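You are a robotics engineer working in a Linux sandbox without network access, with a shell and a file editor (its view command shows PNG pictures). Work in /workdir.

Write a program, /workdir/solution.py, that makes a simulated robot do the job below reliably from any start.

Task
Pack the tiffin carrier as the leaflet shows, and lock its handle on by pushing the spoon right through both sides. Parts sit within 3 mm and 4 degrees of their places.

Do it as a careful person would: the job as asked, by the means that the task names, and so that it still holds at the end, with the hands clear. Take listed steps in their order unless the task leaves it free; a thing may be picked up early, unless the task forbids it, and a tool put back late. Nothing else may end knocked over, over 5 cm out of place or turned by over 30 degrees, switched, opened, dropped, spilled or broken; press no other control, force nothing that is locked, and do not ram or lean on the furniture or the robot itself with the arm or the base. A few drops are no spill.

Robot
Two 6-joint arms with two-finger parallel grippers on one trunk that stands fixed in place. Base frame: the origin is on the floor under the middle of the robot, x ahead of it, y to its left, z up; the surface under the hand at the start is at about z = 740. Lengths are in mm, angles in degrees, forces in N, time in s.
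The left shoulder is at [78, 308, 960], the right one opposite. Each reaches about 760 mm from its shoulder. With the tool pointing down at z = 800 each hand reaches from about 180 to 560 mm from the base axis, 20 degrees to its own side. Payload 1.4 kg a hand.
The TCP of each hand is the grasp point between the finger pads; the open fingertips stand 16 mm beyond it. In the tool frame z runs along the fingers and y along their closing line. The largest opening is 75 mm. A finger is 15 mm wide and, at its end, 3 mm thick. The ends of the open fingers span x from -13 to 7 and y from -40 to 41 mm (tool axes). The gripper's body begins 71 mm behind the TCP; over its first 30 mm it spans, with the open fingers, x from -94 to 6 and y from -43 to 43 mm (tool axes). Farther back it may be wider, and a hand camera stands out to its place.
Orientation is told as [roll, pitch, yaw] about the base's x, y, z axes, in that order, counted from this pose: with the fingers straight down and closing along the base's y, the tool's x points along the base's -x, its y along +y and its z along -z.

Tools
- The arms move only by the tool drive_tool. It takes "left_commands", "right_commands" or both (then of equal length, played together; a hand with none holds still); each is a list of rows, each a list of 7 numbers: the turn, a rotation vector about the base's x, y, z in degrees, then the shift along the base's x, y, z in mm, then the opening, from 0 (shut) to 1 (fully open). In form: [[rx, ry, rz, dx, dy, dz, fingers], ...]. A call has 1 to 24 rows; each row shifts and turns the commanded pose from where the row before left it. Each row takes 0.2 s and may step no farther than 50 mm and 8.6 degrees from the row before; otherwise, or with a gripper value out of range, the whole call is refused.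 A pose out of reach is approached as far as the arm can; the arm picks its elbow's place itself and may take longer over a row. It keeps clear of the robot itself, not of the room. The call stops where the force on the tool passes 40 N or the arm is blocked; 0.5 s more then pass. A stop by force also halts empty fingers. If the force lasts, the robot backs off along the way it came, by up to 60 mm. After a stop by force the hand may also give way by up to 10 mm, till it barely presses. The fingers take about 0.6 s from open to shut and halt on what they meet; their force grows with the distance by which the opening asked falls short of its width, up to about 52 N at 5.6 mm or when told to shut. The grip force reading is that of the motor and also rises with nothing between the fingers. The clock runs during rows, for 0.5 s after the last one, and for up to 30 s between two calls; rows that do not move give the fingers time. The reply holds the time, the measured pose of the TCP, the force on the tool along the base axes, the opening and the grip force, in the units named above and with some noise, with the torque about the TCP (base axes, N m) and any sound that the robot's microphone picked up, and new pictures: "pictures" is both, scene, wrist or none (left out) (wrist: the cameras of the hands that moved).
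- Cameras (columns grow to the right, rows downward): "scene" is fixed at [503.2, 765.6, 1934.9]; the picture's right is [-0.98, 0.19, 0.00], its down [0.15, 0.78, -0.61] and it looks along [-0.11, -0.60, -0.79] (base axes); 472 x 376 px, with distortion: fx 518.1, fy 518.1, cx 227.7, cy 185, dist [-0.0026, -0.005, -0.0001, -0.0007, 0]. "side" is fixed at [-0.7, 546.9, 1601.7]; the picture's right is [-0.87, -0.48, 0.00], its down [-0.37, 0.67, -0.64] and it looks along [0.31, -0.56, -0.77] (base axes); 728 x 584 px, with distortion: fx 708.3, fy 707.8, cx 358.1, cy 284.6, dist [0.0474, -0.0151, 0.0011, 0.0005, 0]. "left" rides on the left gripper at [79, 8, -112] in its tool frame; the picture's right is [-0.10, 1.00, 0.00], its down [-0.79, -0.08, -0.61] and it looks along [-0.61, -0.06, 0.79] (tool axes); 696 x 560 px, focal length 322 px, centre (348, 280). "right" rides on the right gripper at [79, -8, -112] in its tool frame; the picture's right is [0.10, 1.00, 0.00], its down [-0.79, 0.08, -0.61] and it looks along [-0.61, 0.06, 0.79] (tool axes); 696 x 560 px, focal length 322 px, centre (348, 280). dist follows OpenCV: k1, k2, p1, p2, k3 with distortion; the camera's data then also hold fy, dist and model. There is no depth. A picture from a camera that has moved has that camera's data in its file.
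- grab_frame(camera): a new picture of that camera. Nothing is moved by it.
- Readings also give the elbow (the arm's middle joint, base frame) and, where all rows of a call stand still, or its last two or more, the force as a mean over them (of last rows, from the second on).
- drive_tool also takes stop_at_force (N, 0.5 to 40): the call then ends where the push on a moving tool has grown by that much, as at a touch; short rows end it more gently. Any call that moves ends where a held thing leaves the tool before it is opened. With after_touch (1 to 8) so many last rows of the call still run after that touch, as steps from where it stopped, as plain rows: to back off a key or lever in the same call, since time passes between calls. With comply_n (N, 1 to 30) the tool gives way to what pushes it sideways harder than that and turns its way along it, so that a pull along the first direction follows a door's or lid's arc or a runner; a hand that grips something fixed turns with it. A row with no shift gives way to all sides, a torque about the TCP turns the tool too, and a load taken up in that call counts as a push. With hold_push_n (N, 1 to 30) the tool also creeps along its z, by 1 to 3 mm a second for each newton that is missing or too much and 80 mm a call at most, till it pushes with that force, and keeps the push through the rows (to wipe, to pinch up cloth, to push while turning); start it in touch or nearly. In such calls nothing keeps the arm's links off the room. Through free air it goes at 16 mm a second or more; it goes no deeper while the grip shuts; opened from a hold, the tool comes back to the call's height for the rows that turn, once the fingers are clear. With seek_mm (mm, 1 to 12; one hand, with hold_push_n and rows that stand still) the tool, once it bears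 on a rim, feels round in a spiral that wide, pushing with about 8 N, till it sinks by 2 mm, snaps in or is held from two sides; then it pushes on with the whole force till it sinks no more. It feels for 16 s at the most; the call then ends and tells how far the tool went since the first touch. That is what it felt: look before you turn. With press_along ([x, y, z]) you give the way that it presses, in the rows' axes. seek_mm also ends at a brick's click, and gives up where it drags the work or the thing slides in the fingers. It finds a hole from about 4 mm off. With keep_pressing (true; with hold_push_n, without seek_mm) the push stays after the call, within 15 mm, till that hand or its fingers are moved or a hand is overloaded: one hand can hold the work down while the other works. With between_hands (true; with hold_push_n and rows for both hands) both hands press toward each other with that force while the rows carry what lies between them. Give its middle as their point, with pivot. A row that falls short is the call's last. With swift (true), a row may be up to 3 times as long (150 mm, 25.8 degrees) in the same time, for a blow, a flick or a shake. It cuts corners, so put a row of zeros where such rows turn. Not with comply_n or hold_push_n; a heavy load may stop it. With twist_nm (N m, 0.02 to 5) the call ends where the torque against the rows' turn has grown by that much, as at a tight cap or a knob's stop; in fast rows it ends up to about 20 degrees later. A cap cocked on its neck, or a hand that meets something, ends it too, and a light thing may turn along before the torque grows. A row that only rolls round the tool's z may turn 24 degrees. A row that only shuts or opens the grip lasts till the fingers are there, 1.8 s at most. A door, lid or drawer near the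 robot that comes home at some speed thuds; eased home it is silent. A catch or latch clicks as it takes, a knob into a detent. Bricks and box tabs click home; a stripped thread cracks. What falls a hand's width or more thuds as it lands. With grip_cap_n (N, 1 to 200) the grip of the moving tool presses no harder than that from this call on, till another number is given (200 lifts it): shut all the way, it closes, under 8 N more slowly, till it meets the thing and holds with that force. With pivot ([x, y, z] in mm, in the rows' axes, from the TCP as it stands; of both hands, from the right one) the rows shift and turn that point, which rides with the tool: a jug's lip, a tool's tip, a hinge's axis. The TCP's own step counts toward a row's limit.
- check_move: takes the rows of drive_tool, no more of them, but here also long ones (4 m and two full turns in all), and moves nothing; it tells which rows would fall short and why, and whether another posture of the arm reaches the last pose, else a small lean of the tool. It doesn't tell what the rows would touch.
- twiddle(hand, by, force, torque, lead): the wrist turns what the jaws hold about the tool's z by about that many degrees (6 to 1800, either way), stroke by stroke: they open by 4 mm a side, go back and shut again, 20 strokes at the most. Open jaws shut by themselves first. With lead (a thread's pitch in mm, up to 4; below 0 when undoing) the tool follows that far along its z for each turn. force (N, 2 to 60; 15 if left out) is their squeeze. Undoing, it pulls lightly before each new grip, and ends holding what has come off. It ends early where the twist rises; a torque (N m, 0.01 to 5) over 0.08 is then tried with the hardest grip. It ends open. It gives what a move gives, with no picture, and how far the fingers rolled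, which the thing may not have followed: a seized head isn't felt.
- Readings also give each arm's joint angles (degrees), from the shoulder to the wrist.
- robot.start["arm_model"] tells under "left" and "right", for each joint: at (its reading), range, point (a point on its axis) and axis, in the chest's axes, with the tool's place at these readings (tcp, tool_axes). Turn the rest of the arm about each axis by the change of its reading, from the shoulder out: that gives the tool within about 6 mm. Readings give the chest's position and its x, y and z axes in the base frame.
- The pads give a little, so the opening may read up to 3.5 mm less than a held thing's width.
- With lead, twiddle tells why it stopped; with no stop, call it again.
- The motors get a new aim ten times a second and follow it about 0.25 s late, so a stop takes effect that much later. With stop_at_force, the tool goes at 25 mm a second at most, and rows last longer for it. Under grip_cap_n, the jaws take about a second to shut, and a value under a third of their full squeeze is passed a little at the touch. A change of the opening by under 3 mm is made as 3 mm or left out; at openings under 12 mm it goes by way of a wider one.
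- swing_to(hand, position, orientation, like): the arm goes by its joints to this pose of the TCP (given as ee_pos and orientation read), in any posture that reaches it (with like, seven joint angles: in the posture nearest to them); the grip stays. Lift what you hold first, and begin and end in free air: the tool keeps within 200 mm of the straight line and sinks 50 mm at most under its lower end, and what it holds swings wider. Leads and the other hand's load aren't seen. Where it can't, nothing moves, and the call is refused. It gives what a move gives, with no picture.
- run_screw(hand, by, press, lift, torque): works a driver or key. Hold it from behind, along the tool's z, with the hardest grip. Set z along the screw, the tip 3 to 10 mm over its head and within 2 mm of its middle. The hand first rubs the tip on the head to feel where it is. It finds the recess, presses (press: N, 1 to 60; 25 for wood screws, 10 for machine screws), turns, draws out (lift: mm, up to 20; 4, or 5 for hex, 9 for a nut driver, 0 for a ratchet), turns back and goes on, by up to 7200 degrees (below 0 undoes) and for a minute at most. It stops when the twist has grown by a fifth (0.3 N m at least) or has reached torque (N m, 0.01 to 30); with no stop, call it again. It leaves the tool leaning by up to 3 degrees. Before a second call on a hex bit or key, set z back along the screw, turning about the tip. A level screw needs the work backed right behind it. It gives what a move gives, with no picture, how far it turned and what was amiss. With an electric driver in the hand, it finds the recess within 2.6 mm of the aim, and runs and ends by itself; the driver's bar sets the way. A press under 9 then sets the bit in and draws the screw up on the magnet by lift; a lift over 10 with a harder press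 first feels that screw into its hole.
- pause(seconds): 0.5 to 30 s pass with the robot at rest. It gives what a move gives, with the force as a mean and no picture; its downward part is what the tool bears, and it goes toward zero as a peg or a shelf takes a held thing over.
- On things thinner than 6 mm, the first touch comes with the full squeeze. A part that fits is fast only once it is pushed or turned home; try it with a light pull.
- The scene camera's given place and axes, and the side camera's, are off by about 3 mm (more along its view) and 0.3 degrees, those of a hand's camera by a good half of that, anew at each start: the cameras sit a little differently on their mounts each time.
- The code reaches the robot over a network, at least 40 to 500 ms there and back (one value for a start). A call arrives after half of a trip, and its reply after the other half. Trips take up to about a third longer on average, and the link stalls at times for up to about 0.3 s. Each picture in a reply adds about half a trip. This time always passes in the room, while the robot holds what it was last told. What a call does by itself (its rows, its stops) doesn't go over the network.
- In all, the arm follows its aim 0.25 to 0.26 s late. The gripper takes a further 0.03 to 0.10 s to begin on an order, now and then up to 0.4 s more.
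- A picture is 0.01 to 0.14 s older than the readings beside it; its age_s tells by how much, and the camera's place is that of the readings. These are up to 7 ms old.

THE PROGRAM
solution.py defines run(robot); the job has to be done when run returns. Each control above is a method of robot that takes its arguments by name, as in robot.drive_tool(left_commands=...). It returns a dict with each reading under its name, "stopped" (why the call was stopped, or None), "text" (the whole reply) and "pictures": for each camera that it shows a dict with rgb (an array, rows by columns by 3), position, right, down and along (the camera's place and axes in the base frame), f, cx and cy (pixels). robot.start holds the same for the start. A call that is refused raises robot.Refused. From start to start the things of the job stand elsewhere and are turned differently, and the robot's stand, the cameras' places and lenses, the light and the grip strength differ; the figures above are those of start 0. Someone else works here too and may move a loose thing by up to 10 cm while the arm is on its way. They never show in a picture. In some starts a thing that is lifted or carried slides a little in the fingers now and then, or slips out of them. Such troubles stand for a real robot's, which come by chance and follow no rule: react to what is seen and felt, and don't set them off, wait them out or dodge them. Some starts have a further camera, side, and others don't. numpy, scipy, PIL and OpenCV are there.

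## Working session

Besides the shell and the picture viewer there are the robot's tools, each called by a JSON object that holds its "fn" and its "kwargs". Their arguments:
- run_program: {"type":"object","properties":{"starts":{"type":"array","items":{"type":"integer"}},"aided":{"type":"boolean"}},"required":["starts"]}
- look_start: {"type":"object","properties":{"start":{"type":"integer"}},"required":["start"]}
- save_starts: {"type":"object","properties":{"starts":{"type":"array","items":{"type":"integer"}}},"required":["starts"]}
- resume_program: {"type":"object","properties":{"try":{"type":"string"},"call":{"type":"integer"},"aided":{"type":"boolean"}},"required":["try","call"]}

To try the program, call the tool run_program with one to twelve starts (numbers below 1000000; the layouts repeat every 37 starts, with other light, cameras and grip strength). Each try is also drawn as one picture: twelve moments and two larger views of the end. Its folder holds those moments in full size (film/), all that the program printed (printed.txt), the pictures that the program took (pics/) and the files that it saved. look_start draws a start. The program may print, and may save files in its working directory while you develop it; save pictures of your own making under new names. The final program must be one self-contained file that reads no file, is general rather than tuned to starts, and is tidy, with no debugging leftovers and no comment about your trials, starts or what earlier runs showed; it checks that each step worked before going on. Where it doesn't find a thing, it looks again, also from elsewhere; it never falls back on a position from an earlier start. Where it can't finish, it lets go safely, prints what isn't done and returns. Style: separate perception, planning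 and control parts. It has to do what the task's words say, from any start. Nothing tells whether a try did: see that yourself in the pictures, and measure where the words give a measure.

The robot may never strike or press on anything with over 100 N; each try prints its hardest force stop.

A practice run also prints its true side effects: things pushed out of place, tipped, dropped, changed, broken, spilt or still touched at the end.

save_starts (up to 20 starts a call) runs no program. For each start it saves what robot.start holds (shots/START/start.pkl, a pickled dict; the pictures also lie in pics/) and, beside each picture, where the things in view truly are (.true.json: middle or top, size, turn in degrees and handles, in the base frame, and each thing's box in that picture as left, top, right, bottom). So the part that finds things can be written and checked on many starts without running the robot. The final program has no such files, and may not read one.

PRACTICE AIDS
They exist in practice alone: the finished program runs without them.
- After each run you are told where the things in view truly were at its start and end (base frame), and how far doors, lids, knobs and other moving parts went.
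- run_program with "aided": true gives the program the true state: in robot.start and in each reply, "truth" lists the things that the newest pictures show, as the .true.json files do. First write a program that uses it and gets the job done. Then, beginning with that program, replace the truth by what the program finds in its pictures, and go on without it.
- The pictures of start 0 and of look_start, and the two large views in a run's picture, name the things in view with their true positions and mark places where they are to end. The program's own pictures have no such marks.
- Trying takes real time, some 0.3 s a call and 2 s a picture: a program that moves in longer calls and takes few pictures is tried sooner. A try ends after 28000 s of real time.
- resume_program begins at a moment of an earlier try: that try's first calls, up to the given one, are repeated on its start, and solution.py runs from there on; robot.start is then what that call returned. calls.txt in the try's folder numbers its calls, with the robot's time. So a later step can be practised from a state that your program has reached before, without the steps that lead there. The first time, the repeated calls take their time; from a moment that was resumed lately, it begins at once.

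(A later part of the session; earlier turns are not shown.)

View /workdir/v/a.png

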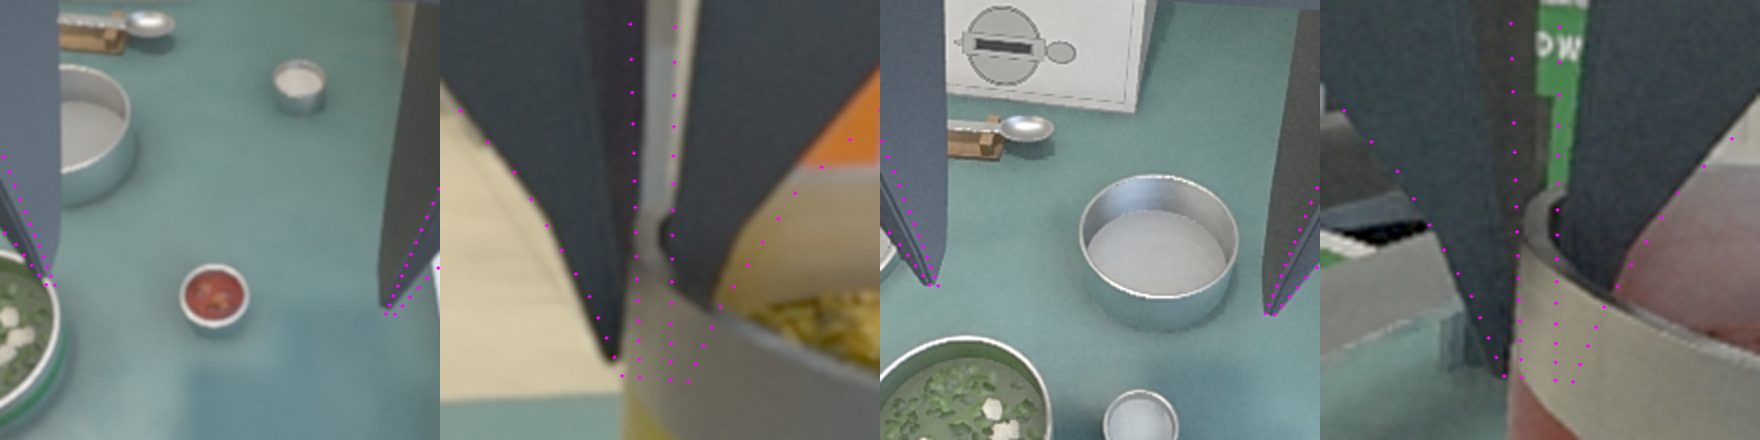

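```bash
cd /workdir && ls src dev && wc -l src/* && cat src/10_geometry* src/20_shapes* src/30_estimate*
```

```text
dev:
base0.py
build.py
cal0.pkl
cal0.py
cal1.py
col0.py
common.py
crop.py
det0.pkl
det0.py
det1.py
det2.py
ed.py
fric.py
hooks.py
lay.py
leaf.py
leaf2.py
lg
lib.py
map0.py
map1.py
met0.py
met1.py
met2.py
met3.py
met4.py
met5.py
met6.py
mock.py
moves.py
ortho.py
plan0.py
plan1.py
rep.py
rp.py
rv.py
show.py
t.py
tab.py
tables.pkl
tile.py
trunk.py
truth.py
view.py
x1.py
x2.py
x3.py

src:
10_geometry.py
20_shapes.py
30_estimate.py
40_vision.py
50_planning.py
60_hand.py
65_moves.py
70_job.py
  250 src/10_geometry.py
  164 src/20_shapes.py
  200 src/30_estimate.py
  442 src/40_vision.py
  363 src/50_planning.py
  127 src/60_hand.py
  138 src/65_moves.py
  130 src/70_job.py
 1814 total
"""Packs the tiffin carrier and locks its handle on with the spoon.

Perception fits outline models of the parts to the hand cameras' pictures; one
Kalman filter holds the places of the parts and the errors of both arms.
Planning searches for grasps and paths that are in reach and clear of the room.
Control drives the soft arms along them and checks each step by sight.

Lengths are in mm and angles in degrees. Poses are 4 x 4 matrices. A twist is
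a small turn and shift [rx, ry, rz, dx, dy, dz], with the turn in radians.
"""
import collections
import contextlib
import functools
import itertools
import math

import cv2
import numpy as np
from scipy.linalg import block_diag
from scipy.ndimage import gaussian_filter
from scipy.spatial import ConvexHull, cKDTree
from scipy.spatial.transform import Rotation

# =============================================================================
# Geometry
# =============================================================================

DEG = np.pi / 180
UP = np.array([0.0, 0.0, 1.0])
FINGERS_DOWN = np.diag([-1.0, 1.0, -1.0, 1.0])


def pose(shift=(0, 0, 0), turn=(0, 0, 0)):
    """The pose with this origin and this rotation vector."""
    result = np.eye(4)
    result[:3, :3] = cv2.Rodrigues(np.asarray(turn, float) * DEG)[0]
    result[:3, 3] = shift
    return result


def yawed(angle):
    return pose(turn=(0, 0, angle))


def shifted(place, shift):
    """The pose moved along the base axes."""
    result = place.copy()
    result[..., :3, 3] += shift
    return result


def inverse(place):
    result = np.eye(4)
    result[:3, :3] = place[:3, :3].T
    result[:3, 3] = -place[:3, 3] @ place[:3, :3]
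    return result


def apply(place, points):
    return np.asarray(points, float) @ place[:3, :3].T + place[:3, 3]


def turn_of(matrix):
    return Rotation.from_matrix(matrix[:3, :3]).as_rotvec() / DEG


def yaw_of(place):
    return np.arctan2(place[1, 0], place[0, 0]) / DEG


def tilt_of(place):
    return np.arccos(np.clip(place[2, 2], -1, 1)) / DEG


def unit(vectors):
    return vectors / (np.linalg.norm(vectors, axis=-1, keepdims=True) + 1e-12)


def twisted(twist):
    return pose(twist[3:], twist[:3] / DEG)


def adjoint(place):
    """Takes a twist in the pose's own axes to the same twist in its parent's."""
    result = np.zeros((6, 6))
    result[:3, :3] = result[3:, 3:] = place[:3, :3]
    x, y, z = place[:3, 3]
    result[3:, :3] = np.array([[0, -z, y], [z, 0, -x], [-y, x, 0]]) @ place[:3, :3]
    return result


def spread(tilt, yaw, level, height):
    """Standard deviations of a twist."""
    return np.array([tilt * DEG, tilt * DEG, yaw * DEG, level, level, height])


def between(start, end, step, turn_step=5.0):
    """Evenly spaced poses on the straight way from start to end, without start."""
    shift = end[:3, 3] - start[:3, 3]
    turn = turn_of(end[:3, :3] @ start[:3, :3].T)
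    count = int(max(np.linalg.norm(shift) / step, np.linalg.norm(turn) / turn_step)) + 1
    shares = np.arange(1, count + 1)[:, None] / count
    result = np.tile(np.eye(4), (count, 1, 1))
    result[:, :3, :3] = Rotation.from_rotvec(shares * turn * DEG).as_matrix() @ start[:3, :3]
    result[:, :3, 3] = start[:3, 3] + shares * shift
    return result


class Hull:
    """A convex solid."""

    def __init__(self, corners):
        self.corners = np.array(corners, float)
        self.planes = np.unique(ConvexHull(self.corners).equations.round(5), axis=0)

    def distance(self, points):
        return (points @ self.planes[:, :3].T + self.planes[:, 3]).max(axis=-1)

    def hides(self, eye, points, margin):
        """Whether the solid, grown by margin, lies between the eye and each point."""
        at_eye = self.planes[:, :3] @ eye + self.planes[:, 3] - margin
        rate = (points - eye) @ self.planes[:, :3].T + 1e-9
        share = -at_eye / rate
        enters = np.where(rate < 0, share, 0).max(axis=1)
        leaves = np.where(rate > 0, share, 1).min(axis=1)
        return np.maximum(enters, 0) < np.minimum(leaves, 1)


class Box(Hull):
    def __init__(self, xs, ys, zs):
        super().__init__(list(itertools.product(xs, ys, zs)))
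        self.middle = self.corners.mean(axis=0)
        self.half = np.ptp(self.corners, axis=0) / 2

    def distance(self, points):
        out = np.abs(points - self.middle) - self.half
        return np.linalg.norm(np.maximum(out, 0), axis=-1) + np.minimum(out.max(axis=-1), 0)


class Tube:
    """A round wall about the z axis, or a full cylinder where inner is 0."""

    def __init__(self, inner, outer, bottom, top):
        self.inner, self.outer = inner or -outer, outer
        self.bottom, self.top = bottom, top
        self.corners = np.array(list(itertools.product(*[(-outer, outer)] * 2, (bottom, top))))

    def distance(self, points):
        radius, z = np.hypot(points[..., 0], points[..., 1]), points[..., 2]
        across = np.maximum(self.inner - radius, radius - self.outer)
        along = np.maximum(self.bottom - z, z - self.top)
        return (np.hypot(np.maximum(across, 0), np.maximum(along, 0))
                + np.minimum(np.maximum(across, along), 0))

    def hides(self, eye, points, margin):
        ray = points - eye + 1e-9
        levels = np.array([[self.bottom - margin], [self.top + margin]])
        first, last = np.sort(np.clip((levels - eye[2]) / ray[:, 2], 0, 1), axis=0)
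        nearest = np.clip(-(ray[:, :2] @ eye[:2]) / (ray[:, :2] ** 2).sum(axis=1), first, last)
        radii = [np.linalg.norm(eye[:2] + s[:, None] * ray[:, :2], axis=1)
                 for s in (first, last, nearest)]
        return ((first < last) & (radii[2] < self.outer + margin)
                & (np.maximum(radii[0], radii[1]) > self.inner - margin))


class Balls:
    def __init__(self, middles, radius):
        self.tree, self.radius = cKDTree(middles), radius
        self.corners = np.vstack([middles - radius, middles + radius])

    def distance(self, points):
        return self.tree.query(points)[0] - self.radius


class Chain:
    """The kinematics of one arm: a swivel, three parallel joints, and a wrist of two."""

    JOINTS = [0, 1, 3, 4, 5, 6]
    LINK_MASSES = np.array([1.4, 1.0, 0.45, 0.4, 0.7])
    BALL_RADIUS = 42.0

    def __init__(self, model, chest):
        self.points = np.array(model["point"])[self.JOINTS] + chest
        self.axes = unit(np.array(model["axis"])[self.JOINTS])
        self.limits = np.array(model["range"])[self.JOINTS]
        self.zero = np.array(model["at"])[self.JOINTS]
        self.tool = pose(np.array(model["tcp"]) + chest, turn_of(np.array(model["tool_axes"]).T))
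        # Restate the model in the square posture: upper arm up, forearm ahead, tool down.
        square = np.array([0.0, 0.0, 90.0, 90.0, 90.0, 0.0])
        self.tool, self.points, self.axes = self.forward(square)
        self.zero = square
        self.wrist = np.r_[self.points[5, :2], self.points[4, 2]]
        self.senses = np.sign(self.axes.sum(axis=1))
        # In the arm's plane, a link is the complex number: height + i * reach.
        self.links = np.diff(np.vstack([self.points[:4], self.wrist]), axis=0) @ [1j, 0, 1]

    def forward(self, joints):
        """The tool's pose, and a point on each joint's axis with its direction."""
        moved, points, axes = np.eye(4), [], []
        for point, axis, angle in zip(self.points, self.axes, joints - self.zero):
            points.append(apply(moved, point))
            axes.append(moved[:3, :3] @ axis)
            turn = pose(turn=axis * angle)
            turn[:3, 3] = point - turn[:3, :3] @ point
            moved = moved @ turn
        return moved @ self.tool, np.array(points), np.array(axes)

    def weight_torques(self, joints, load=0.0, load_at=(0, 0, 0)):
        """The torques (N m) that the arm's weight and a load (kg) put on the joints."""
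        tool, points, axes = self.forward(joints)
        middles = np.array([points[1:3].mean(axis=0), points[2:4].mean(axis=0), points[4],
                            points[5], points[5] + 40 * tool[:3, 2], apply(tool, load_at)])
        weights = -9.81e-3 * np.r_[self.LINK_MASSES, load][:, None] * UP
        return np.array([axes[j] @ np.cross(middles - points[j], weights)[max(j - 1, 0):].sum(0)
                         for j in range(6)])

    def solve(self, tools, errors=0.0):
        """Joint angles for a stack of tool poses, and how far each posture is from a limit."""
        turns = tools[:, :3, :3]
        wrist = tools[:, :3, 3] + turns @ apply(inverse(self.tool), self.wrist) - self.points[0]
        swivel = np.arctan2(wrist[:, 1], wrist[:, 0])
        ahead = np.c_[np.cos(swivel), np.sin(swivel), 0 * swivel]
        aside = np.cross(UP, ahead)
        fingers = turns[:, :, 2]
        lean = np.arcsin(np.clip((fingers * aside).sum(axis=1), -1, 1))
        pitch = np.arctan2((fingers * ahead).sum(axis=1), -fingers[:, 2])
        roll = np.arctan2((turns[:, :, 0] * aside).sum(axis=1),
                          (turns[:, :, 1] * aside).sum(axis=1))
        shoulder, upper, fore, hand = self.links
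        span = (wrist[:, 2] + 1j * np.hypot(wrist[:, 0], wrist[:, 1])
                - shoulder - hand * np.exp(-1j * pitch))
        cosine = (abs(span) ** 2 - abs(upper) ** 2 - abs(fore) ** 2) / (2 * abs(upper * fore))
        bend = np.arccos(np.clip(cosine, -1, 1))
        second = np.angle(span / (abs(upper) + abs(fore) * np.exp(1j * bend)) / upper)
        third = bend - np.angle(fore / upper)
        angles = np.c_[swivel, second, third, -pitch - second - third, lean, -roll] / DEG
        joints = self.zero + angles * self.senses
        least, greatest = self.limits.T + errors
        room = np.minimum(joints - least, greatest - joints).min(axis=1)
        return joints, np.minimum(room, (abs(upper) + abs(fore) - abs(span) - 2) / 3)

    def balls(self, joints):
        """For a stack of joint angles, the middles of balls that cover forearm and wrist."""
        angles = (joints - self.zero) * self.senses * DEG
        turns = np.exp(1j * np.cumsum(angles[:, 1:4], axis=1))
        elbow, bend, wrist = (self.links[0] + np.cumsum(self.links[1:] * turns, axis=1)).T
        flat = np.array([*np.linspace(elbow, bend, 6), wrist, wrist + 68j * turns[:, 2]]).T
        return self.points[0] + np.stack([flat.imag * np.cos(angles[:, :1]),
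                                          flat.imag * np.sin(angles[:, :1]), flat.real], axis=-1)


# =============================================================================
# The shapes of the parts and of the gripper
# =============================================================================

TABLE_TOP = 740.0


def ring(radius, z, ridge=0.0, count=48):
    """Outline samples: rows of a point, its tangent, and the width of a bright ridge or 0."""
    angles = np.linspace(0, 2 * np.pi, count, endpoint=False)
    cos, sin, ones = np.cos(angles), np.sin(angles), np.ones(count)
    return np.c_[radius * cos, radius * sin, z * ones, -sin, cos, 0 * ones, ridge * ones]


def lines(corners, spacing=5.0, closed=False):
    """Outline samples along the straight lines through these corners."""
    corners = np.array(list(corners) + list(corners[:1]) * closed, float)
    samples = []
    for start, end in zip(corners[:-1], corners[1:]):
        count = max(2, round(np.linalg.norm(end - start) / spacing))
        samples += [np.r_[start + (end - start) * (k + 0.5) / count, unit(end - start), 0]
                    for k in range(count)]
    return np.array(samples)


def mirrored(samples, axis):
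    signs = np.ones(7)
    signs[[axis, axis + 3]] = -1
    return np.vstack([samples, samples * signs])


def both_ends(xs, ys, zs):
    return [Box(xs, ys, zs), Box(-np.array(xs), ys, zs)]


def disc(inner, outer, z):
    return np.vstack([ring(radius, z, count=count)
                      for radius, count in zip(np.linspace(inner, outer, 3), (5, 9, 16))])


class Shape:
    """A kind of thing in its own axes: z up from the middle of its foot, x along its length.

    Its patches are pairs of a colour and the points where that colour shows. Its symmetry
    is the least turn that leaves it the same, or 0 if it is round.
    """

    def __init__(self, outline, solids, patches, radius, symmetry=0):
        self.outline, self.solids = np.vstack(outline), solids
        self.patches = [(colour, points[:, :3]) for colour, points in patches]
        self.radius, self.symmetry = radius, symmetry
        self.points = np.vstack([self.outline[::3, :3], self.outline[::3, :3] * (1, 1, 0)])


TIN_WALL, TIN_PITCH = 51.7, 39.0
FRAME_FLOOR, HANDLE_SEAT, SLOT_HEIGHT, FRAME_HEIGHT = 8.0, 180.5, 194.5, 212.0
REST_HEIGHT = 16.0


def tin(food=None):
    rim, wall = ring(TIN_WALL, 43.1, 2.4, 72), Tube(51, 52.4, 4, 43)
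    if not food:
        return Shape([rim, ring(52.9, 43.1), ring(51.2, 4.6)], [wall, Tube(0, 50, 0, 4.5)],
                     [("steel", disc(6, 45, 44.5)), ("no steel", ring(61, 44.5, count=24))], 53)
    return Shape([rim, ring(52.2, 16.4, count=32), ring(52.2, 29, count=32)],
                 [wall, Tube(0, 50, 0, 24)],
                 [(food, disc(6, 45, 44.5)), ("no " + food, ring(61, 44.5, count=24))], 53)


def cup(food):
    return Shape([ring(20.15, 25.3, 2, 32), ring(21.2, 25.3, count=32)],
                 [Tube(19.4, 20.8, 0, 25), Tube(0, 20, 0, 20)],
                 [(food, disc(3, 15, 26.5)), ("no " + food, ring(27, 26.5, count=24))], 21)


LID = Shape([ring(52.9, 6.3, count=72), ring(10, 25, count=20), ring(11, 10.4, count=20)],
            [Tube(0, 52.5, 0, 6), Tube(0, 25, 0, 9), Tube(0, 10.4, 0, 25.2)],
            [("black", disc(1, 6, 26)), ("steel", disc(28, 46, 10)),
             ("no steel", ring(62, 7, count=24))], 53)
UPRIGHT = np.vstack([
    mirrored(lines([(58, 12, 12), (58, 12, 170)], 14), 1),
    mirrored(lines([(55, 12, 12), (55, 12, 205)], 14), 1),
    lines([(58, -12, 170), (58, -12, 206), (57.6, -8, 212),
           (57.6, 8, 212), (58, 12, 206), (58, 12, 170)], 5),
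    lines([(55.4, -8, 212), (55.4, 8, 212)]), lines([(58, -10, 206), (58, 10, 206)]),
    lines([(58, -7.5, 191), (58, -7.5, 198), (58, 7.5, 198), (58, 7.5, 191)], 4, True)])
FRAME = Shape(
    [ring(56.8, 12), ring(50.3, 7.5), mirrored(UPRIGHT, 0)],
    [Tube(0, 57, 0, 7), Tube(51, 57, 0, 12)] + both_ends((55, 58), (-12, 12), (0, 211)),
    [("steel", disc(6, 48, 12.5)), ("no steel", ring(66, 12.5, count=24))], 57, 180)
HANDLE_END = np.vstack([
    lines([(62, -16, 0), (62, -16, 34), (62, 16, 34), (62, 16, 0)], 5, True),
    lines([(62, -7.5, 10.5), (62, -7.5, 17.5), (62, 7.5, 17.5), (62, 7.5, 10.5)], 3, True),
    mirrored(lines([(52, 16, 0), (52, 16, 31.5)]), 1),
    lines([(45, -7, 34), (45, -7, 66), (45, 7, 66), (45, 7, 34)], 5, True)])
HANDLE = Shape(
    [mirrored(lines([(-62, 16, 34), (62, 16, 34)], 7), 1), mirrored(HANDLE_END, 0),
     mirrored(lines([(-38, 7.5, 68.3), (38, 7.5, 68.3)], 7), 1),
     mirrored(lines([(-38, 7.5, 55.7), (38, 7.5, 55.7)], 7), 1)],
    [Box((-62, 62), (-16, 16), (31.5, 34)), Box((-42, 42), (-7.5, 7.5), (55.7, 68.3))]
    + both_ends((52, 62), (-16, 16), (0, 34)) + both_ends((42, 45), (-7, 7), (32, 66)),
    [("black", lines([(-38, 0, 69), (38, 0, 69)])),
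     ("no black", mirrored(lines([(-38, 22, 69), (38, 22, 69)], 10), 1))], 30, 180)
SPOON = Shape(
    [mirrored(lines([(45, 5.9, 6), (-79, 5.9, 6)]), 1),
     lines([(-79, -5.9, 6), (-91, -2, 5.7), (-91, 2, 5.7), (-79, 5.9, 6)], 2),
     lines(ring(1, 8, count=20)[:, :3] * (22.1, 15.6, 1) + (69, 0, 0), closed=True)],
    [Box((-91, 47), (-5.9, 5.9), (4, 6.3)), Box((53, 85), (-11, 11), (0, 7.5))],
    [("steel", lines([(-80, 0, 7), (45, 0, 7)], 10)),
     ("no steel", mirrored(lines([(-80, 13, 7), (30, 13, 7)], 15), 1)),
     ("steel", disc(3, 10, 8)[:, :3] + (69, 0, 0)),
     ("no steel", ring(28, 8, count=12)[:, :3] + (69, 0, 0))], 0, 360)
REST = Shape(
    [mirrored(lines([(-60, 17.7, 4.3), (60, 17.7, 4.3)], 8), 1),
     mirrored(lines([(45, -18, 20), (45, 18, 20), (55, 18, 20), (55, -18, 20)], 4, True), 0)],
    [Box((-60, 60), (-18, 18), (0, 4))] + both_ends((45, 55), (-18, 18), (0, 20)),
    [("wood", mirrored(lines([(-54, 14, 5), (54, 14, 5)], 9), 1)),
     ("wood", mirrored(mirrored(lines([(50, 9, 20.5), (50, 17, 20.5)], 2), 0), 1))], 0, 180)
LEAFLET = Shape(
    [lines([(-210, 38, 265), (-210, -96, 4.5), (210, -96, 4.5), (210, 38, 265)], 12)],
    [Hull([(x, y, z) for x in (-210, 210) for y, z in ((-96, 0), (96, 0), (38, 265))])],
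    [("steel", lines([(-200, -91, 16), (200, -91, 16)], 20)),
     ("no steel", lines([(-200, -108, 0), (200, -108, 0)], 20)),
     ("steel", mirrored(lines([(200, -91, 16), (200, -70, 58)], 10), 0)),
     ("no steel", mirrored(lines([(222, -96, 0), (222, -86, 20)]), 0))], 0, 360)

SHAPES = {"rice tin": tin("yellow"), "bean tin": tin("red"), "spinach tin": tin("green"),
          "lid": LID, "empty tin": tin(), "frame": FRAME, "pickle cup": cup("red"),
          "curd cup": cup("steel"), "handle": HANDLE, "rest": REST, "spoon": SPOON,
          "leaflet": LEAFLET}

# A finger's cross-sections in the tool's axes: z, least x, greatest x, thickness.
FINGER_SECTIONS = [(16, -5, 6, 2), (0, -20, 6, 5), (-20, -39, 6, 11), (-32, -50, 6, 17),
                   (-43, -65, 6, 23), (-52, -95, 6, 27), (-66, -95, 6, 27)]
HAND_SOLIDS = [Box((-97, 6), (-43, 43), (-90, -66)), Box((-94, -15), (-29, 29), (-106, -90)),
               Box((-73, -15), (-29, 29), (-175, -106))]
CAMERA_SOLIDS = [Box((-16, 75), (-12, 12), (-126, -114)), Box((72, 100), (-21, 21), (-135, -106))]
TRUNK_SOLIDS = [Box((-130, 173), (-435, 435), (790, 869)), Box((-110, -30), (-38, 38), (860, 1900))]
SHOULDER_SOLIDS = [Tube(0, 46, -60, 0), Tube(0, 64, 0, 90)]


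@functools.lru_cache(maxsize=None)
def finger_solids(opening):
    return [Hull([(x, side * (opening / 2 + y), z) for z, least, greatest, thickness in pair
                  for x in (least, greatest) for y in (0, thickness)])
            for side in (-1, 1) for pair in zip(FINGER_SECTIONS[:-1], FINGER_SECTIONS[1:])]


@functools.lru_cache(maxsize=None)
def hand_balls(opening):
    """Rows of a middle and a radius that cover the gripper, with more to spare farther back."""
    sections, balls = np.array(FINGER_SECTIONS[::-1]).T, []
    for z in (16, 10, 3, -5, -14, -23, -32, -42, -52):
        least, greatest, thickness = (np.interp(z, sections[0], row) for row in sections[1:])
        balls += [(x, side * (opening / 2 + y), z, 0) for side in (-1, 1) for y in (0, thickness)
                  for x in np.linspace(least, greatest, 2 + int((greatest - least) / 18))]
    balls += [(x, y, -78, 11) for x in np.linspace(-88, -3, 6) for y in np.linspace(-34, 34, 5)]
    balls += [(-44, 0, z, 28) for z in (-105, -125, -145)] + [(-84, 0, -98, 12)]
    balls += [(x, 0, -120, 10) for x in range(0, 75, 15)] + [(86, y, -120, 17) for y in (-8, 8)]
    balls = np.array(balls, float)
    balls[:, 3] += 1 + 0.03 * np.linalg.norm(balls[:, :3] - (0, 0, 16), axis=1)
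    return balls


# =============================================================================
# Perception: the estimate of where the arms and the things are
# =============================================================================


class Belief:
    """A Kalman filter's state: the arms' errors and small corrections to all poses."""

    def __init__(self):
        self.mean, self.covariance, self.bodies = np.zeros(0), np.zeros((0, 0)), []

    def add(self, mean, deviations):
        start = len(self.mean)
        self.mean = np.r_[self.mean, mean]
        self.covariance = block_diag(self.covariance, np.diag(np.square(deviations)))
        return slice(start, len(self.mean))

    def fade(self, part, kept, deviations):
        """Keeps that share of what is known of some entries, and adds new doubt."""
        self.mean[part] *= kept
        self.covariance[part] *= kept
        self.covariance[:, part] *= kept
        self.covariance[part, part] += np.diag(np.square(deviations))

    def update(self, measure, common_noise=0.0, rounds=3):
        """Takes in a measurement of a pose.

        measure() gives, for the present mean, the misses, their weights, their slopes
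        by a twist of the pose, and that twist's slopes by the state. The common noise is
        the covariance of a false twist that all the misses share.
        """
        before = self.mean
        for _ in range(rounds):
            misses, weights, slopes, jacobian = measure()
            information = slopes.T @ (weights[:, None] * slopes)
            shared = self.covariance @ jacobian.T
            gain = shared @ np.linalg.inv(np.eye(6) + information @ (jacobian @ shared + common_noise))
            misses = misses + slopes @ jacobian @ (self.mean - before)
            self.mean = before + gain @ slopes.T @ (weights * misses)
        covariance = self.covariance - gain @ information @ shared.T
        self.covariance = (covariance + covariance.T) / 2
        for body in self.bodies:
            body.local = body.local @ twisted(self.mean[body.part])
            self.mean[body.part] = 0

    def saved(self):
        return self.mean.copy(), self.covariance.copy(), [body.local for body in self.bodies]

    def restore(self, saved):
        self.mean, self.covariance = saved[0].copy(), saved[1].copy()
        for body, local in zip(self.bodies, saved[2]):
            body.local = local


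class Body:
    """Something with an estimated pose, on its own or riding on a parent."""

    def __init__(self, belief, local, deviations, parent=None):
        self.belief, self.local, self.parent = belief, local, parent
        self.part = belief.add(np.zeros(6), deviations)
        belief.bodies.append(self)

    def locate(self):
        """The pose, and the slopes of its twist (base axes) by the state."""
        place, jacobian = self.parent_located()
        place = place @ self.local @ twisted(self.belief.mean[self.part])
        jacobian[:, self.part] = adjoint(place)
        return place, jacobian

    def parent_located(self):
        if self.parent:
            return self.parent.locate()
        return np.eye(4), np.zeros((6, len(self.belief.mean)))

    @property
    def place(self):
        return self.locate()[0]

    def seen_from(self, other):
        """The pose in the other's axes, and the slopes of its own twist by the state."""
        (place, jacobian), (base, base_jacobian) = self.locate(), other.locate()
        return inverse(base) @ place, adjoint(inverse(place)) @ (jacobian - base_jacobian)

    def attach(self, parent):
        """Changes the parent and keeps the pose, with all that is known of it."""
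        belief, (place, jacobian) = self.belief, self.locate()
        self.parent = parent
        base, base_jacobian = self.parent_located()
        self.local = inverse(base) @ place
        change = np.eye(len(belief.mean))
        change[self.part] = adjoint(inverse(place)) @ (jacobian - base_jacobian)
        belief.covariance = change @ belief.covariance @ change.T

    def doubt(self, deviations, about=None):
        """Allows for a motion of this size, in its own axes or in those of a given pose."""
        motion = adjoint(np.eye(4) if about is None else inverse(self.place) @ about) * deviations
        self.belief.covariance[self.part, self.part] += motion @ motion.T

    def turn(self, turn):
        """Turns its own axes, with all that is known of it."""
        self.local = self.local @ turn
        change, covariance = adjoint(inverse(turn)), self.belief.covariance
        covariance[self.part] = change @ covariance[self.part]
        covariance[:, self.part] = covariance[:, self.part] @ change.T

    def restart(self, local, deviations, parent=None):
        self.parent, self.local = parent, local
        self.belief.fade(self.part, 0, deviations)


class Thing(Body):
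    """A thing of the job. It is missing while it does not show where it was last found."""

    def __init__(self, belief, name):
        super().__init__(belief, np.eye(4), np.zeros(6))
        self.name, self.shape, self.found, self.missing = name, SHAPES[name], False, True

    @property
    def holder(self):
        """The side whose hand holds it or what it stands in, if any."""
        return self.parent.side if isinstance(self.parent, Arm) else self.parent and self.parent.holder


class Arm:
    """Where a hand truly is: its joints have offsets, bend under load and have play."""

    WANDER = np.array([0.10, 0.10, 0.12, 0.15, 0.12, 0.12])

    def __init__(self, belief, side, start):
        self.belief, self.side = belief, side
        self.chain = Chain(start["arm_model"][side], np.array(start["chest position"]))
        self.offset = belief.add(np.zeros(6), [1.0, 1.5, 2.5, 3.5, 2.5, 4.0])
        self.flex = belief.add([0, 0.05, 0.3, 0.3, 0.1, 0.1], [0, 0.08, 0.15, 0.25, 0.25, 0.3])
        self.play = belief.add([-0.15, -0.04, -0.06, -0.06, -0.05, -0.06], [0.06] * 6)
        self.wander = belief.add(np.zeros(6), self.WANDER)
        self.shoulder = Body(belief, pose(self.chain.points[0]), spread(0.3, 0.1, 10, 10))
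        self.load, self.load_at = 0.0, np.zeros(3)
        self.joints = self.command = self.chain.solve(read_pose(start, side)[None])[0][0]
        self.read(start)
        self.mount = inverse(read_pose(start, side)) @ camera_pose(start["pictures"][side])
        self.camera = Body(belief, self.mount, spread(0.2, 0.2, 1.5, 2.0), self)

    def read(self, reply):
        self.opening = reply[self.side + "_gripper_width"]
        self.stands_at(read_pose(reply, self.side))

    def stands_at(self, reading):
        """Takes in the tool's pose as the motors tell it."""
        before, self.joints = self.joints, self.chain.solve(reading[None])[0][0]
        self.torques = self.chain.weight_torques(self.joints, self.load, self.load_at)
        self.pull = np.tanh((self.command - self.joints) / 0.15)
        travel = np.linalg.norm(self.joints - before)
        kept = np.exp(-travel / 40 - min(travel, 0.5) / 5)
        self.belief.fade(self.wander, kept, self.WANDER * np.sqrt(1 - kept ** 2))

    def joint_errors(self, torques, pull=0.0):
        mean = self.belief.mean
        return (mean[self.offset] + mean[self.flex] * torques + mean[self.play] * pull
                + mean[self.wander])

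    @property
    def base(self):
        return self.shoulder.place @ pose(-self.chain.points[0])

    def true_joints(self, tools):
        return self.chain.solve(inverse(self.base) @ tools, self.joint_errors(self.torques))

    def readings_at(self, tools):
        """What the joints read when the tool truly is at these poses."""
        return np.array([
            joints - self.joint_errors(self.chain.weight_torques(
                joints - self.joint_errors(self.torques), self.load, self.load_at))
            for joints in self.true_joints(tools)[0]])

    def locate(self):
        base, jacobian = self.shoulder.locate()
        base = base @ pose(-self.chain.points[0])
        tool, points, axes = self.chain.forward(
            self.joints + self.joint_errors(self.torques, self.pull))
        twists = adjoint(base) @ np.c_[axes, np.cross(points, axes)].T * DEG
        jacobian[:, self.offset] = jacobian[:, self.wander] = twists
        jacobian[:, self.flex] = twists * self.torques
        jacobian[:, self.play] = twists * self.pull
        return base @ tool, jacobian

    @property
    def place(self):
        return self.locate()[0]


def read_pose(reply, side):
    turn = Rotation.from_euler("xyz", reply[side + "_orientation"], degrees=True)
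    return pose(reply[side + "_ee_pos"], turn.as_rotvec() / DEG) @ FINGERS_DOWN


def camera_pose(data):
    axes = np.array([data["right"], data["down"], data["along"]]).T
    return pose(data["position"], turn_of(axes))
```

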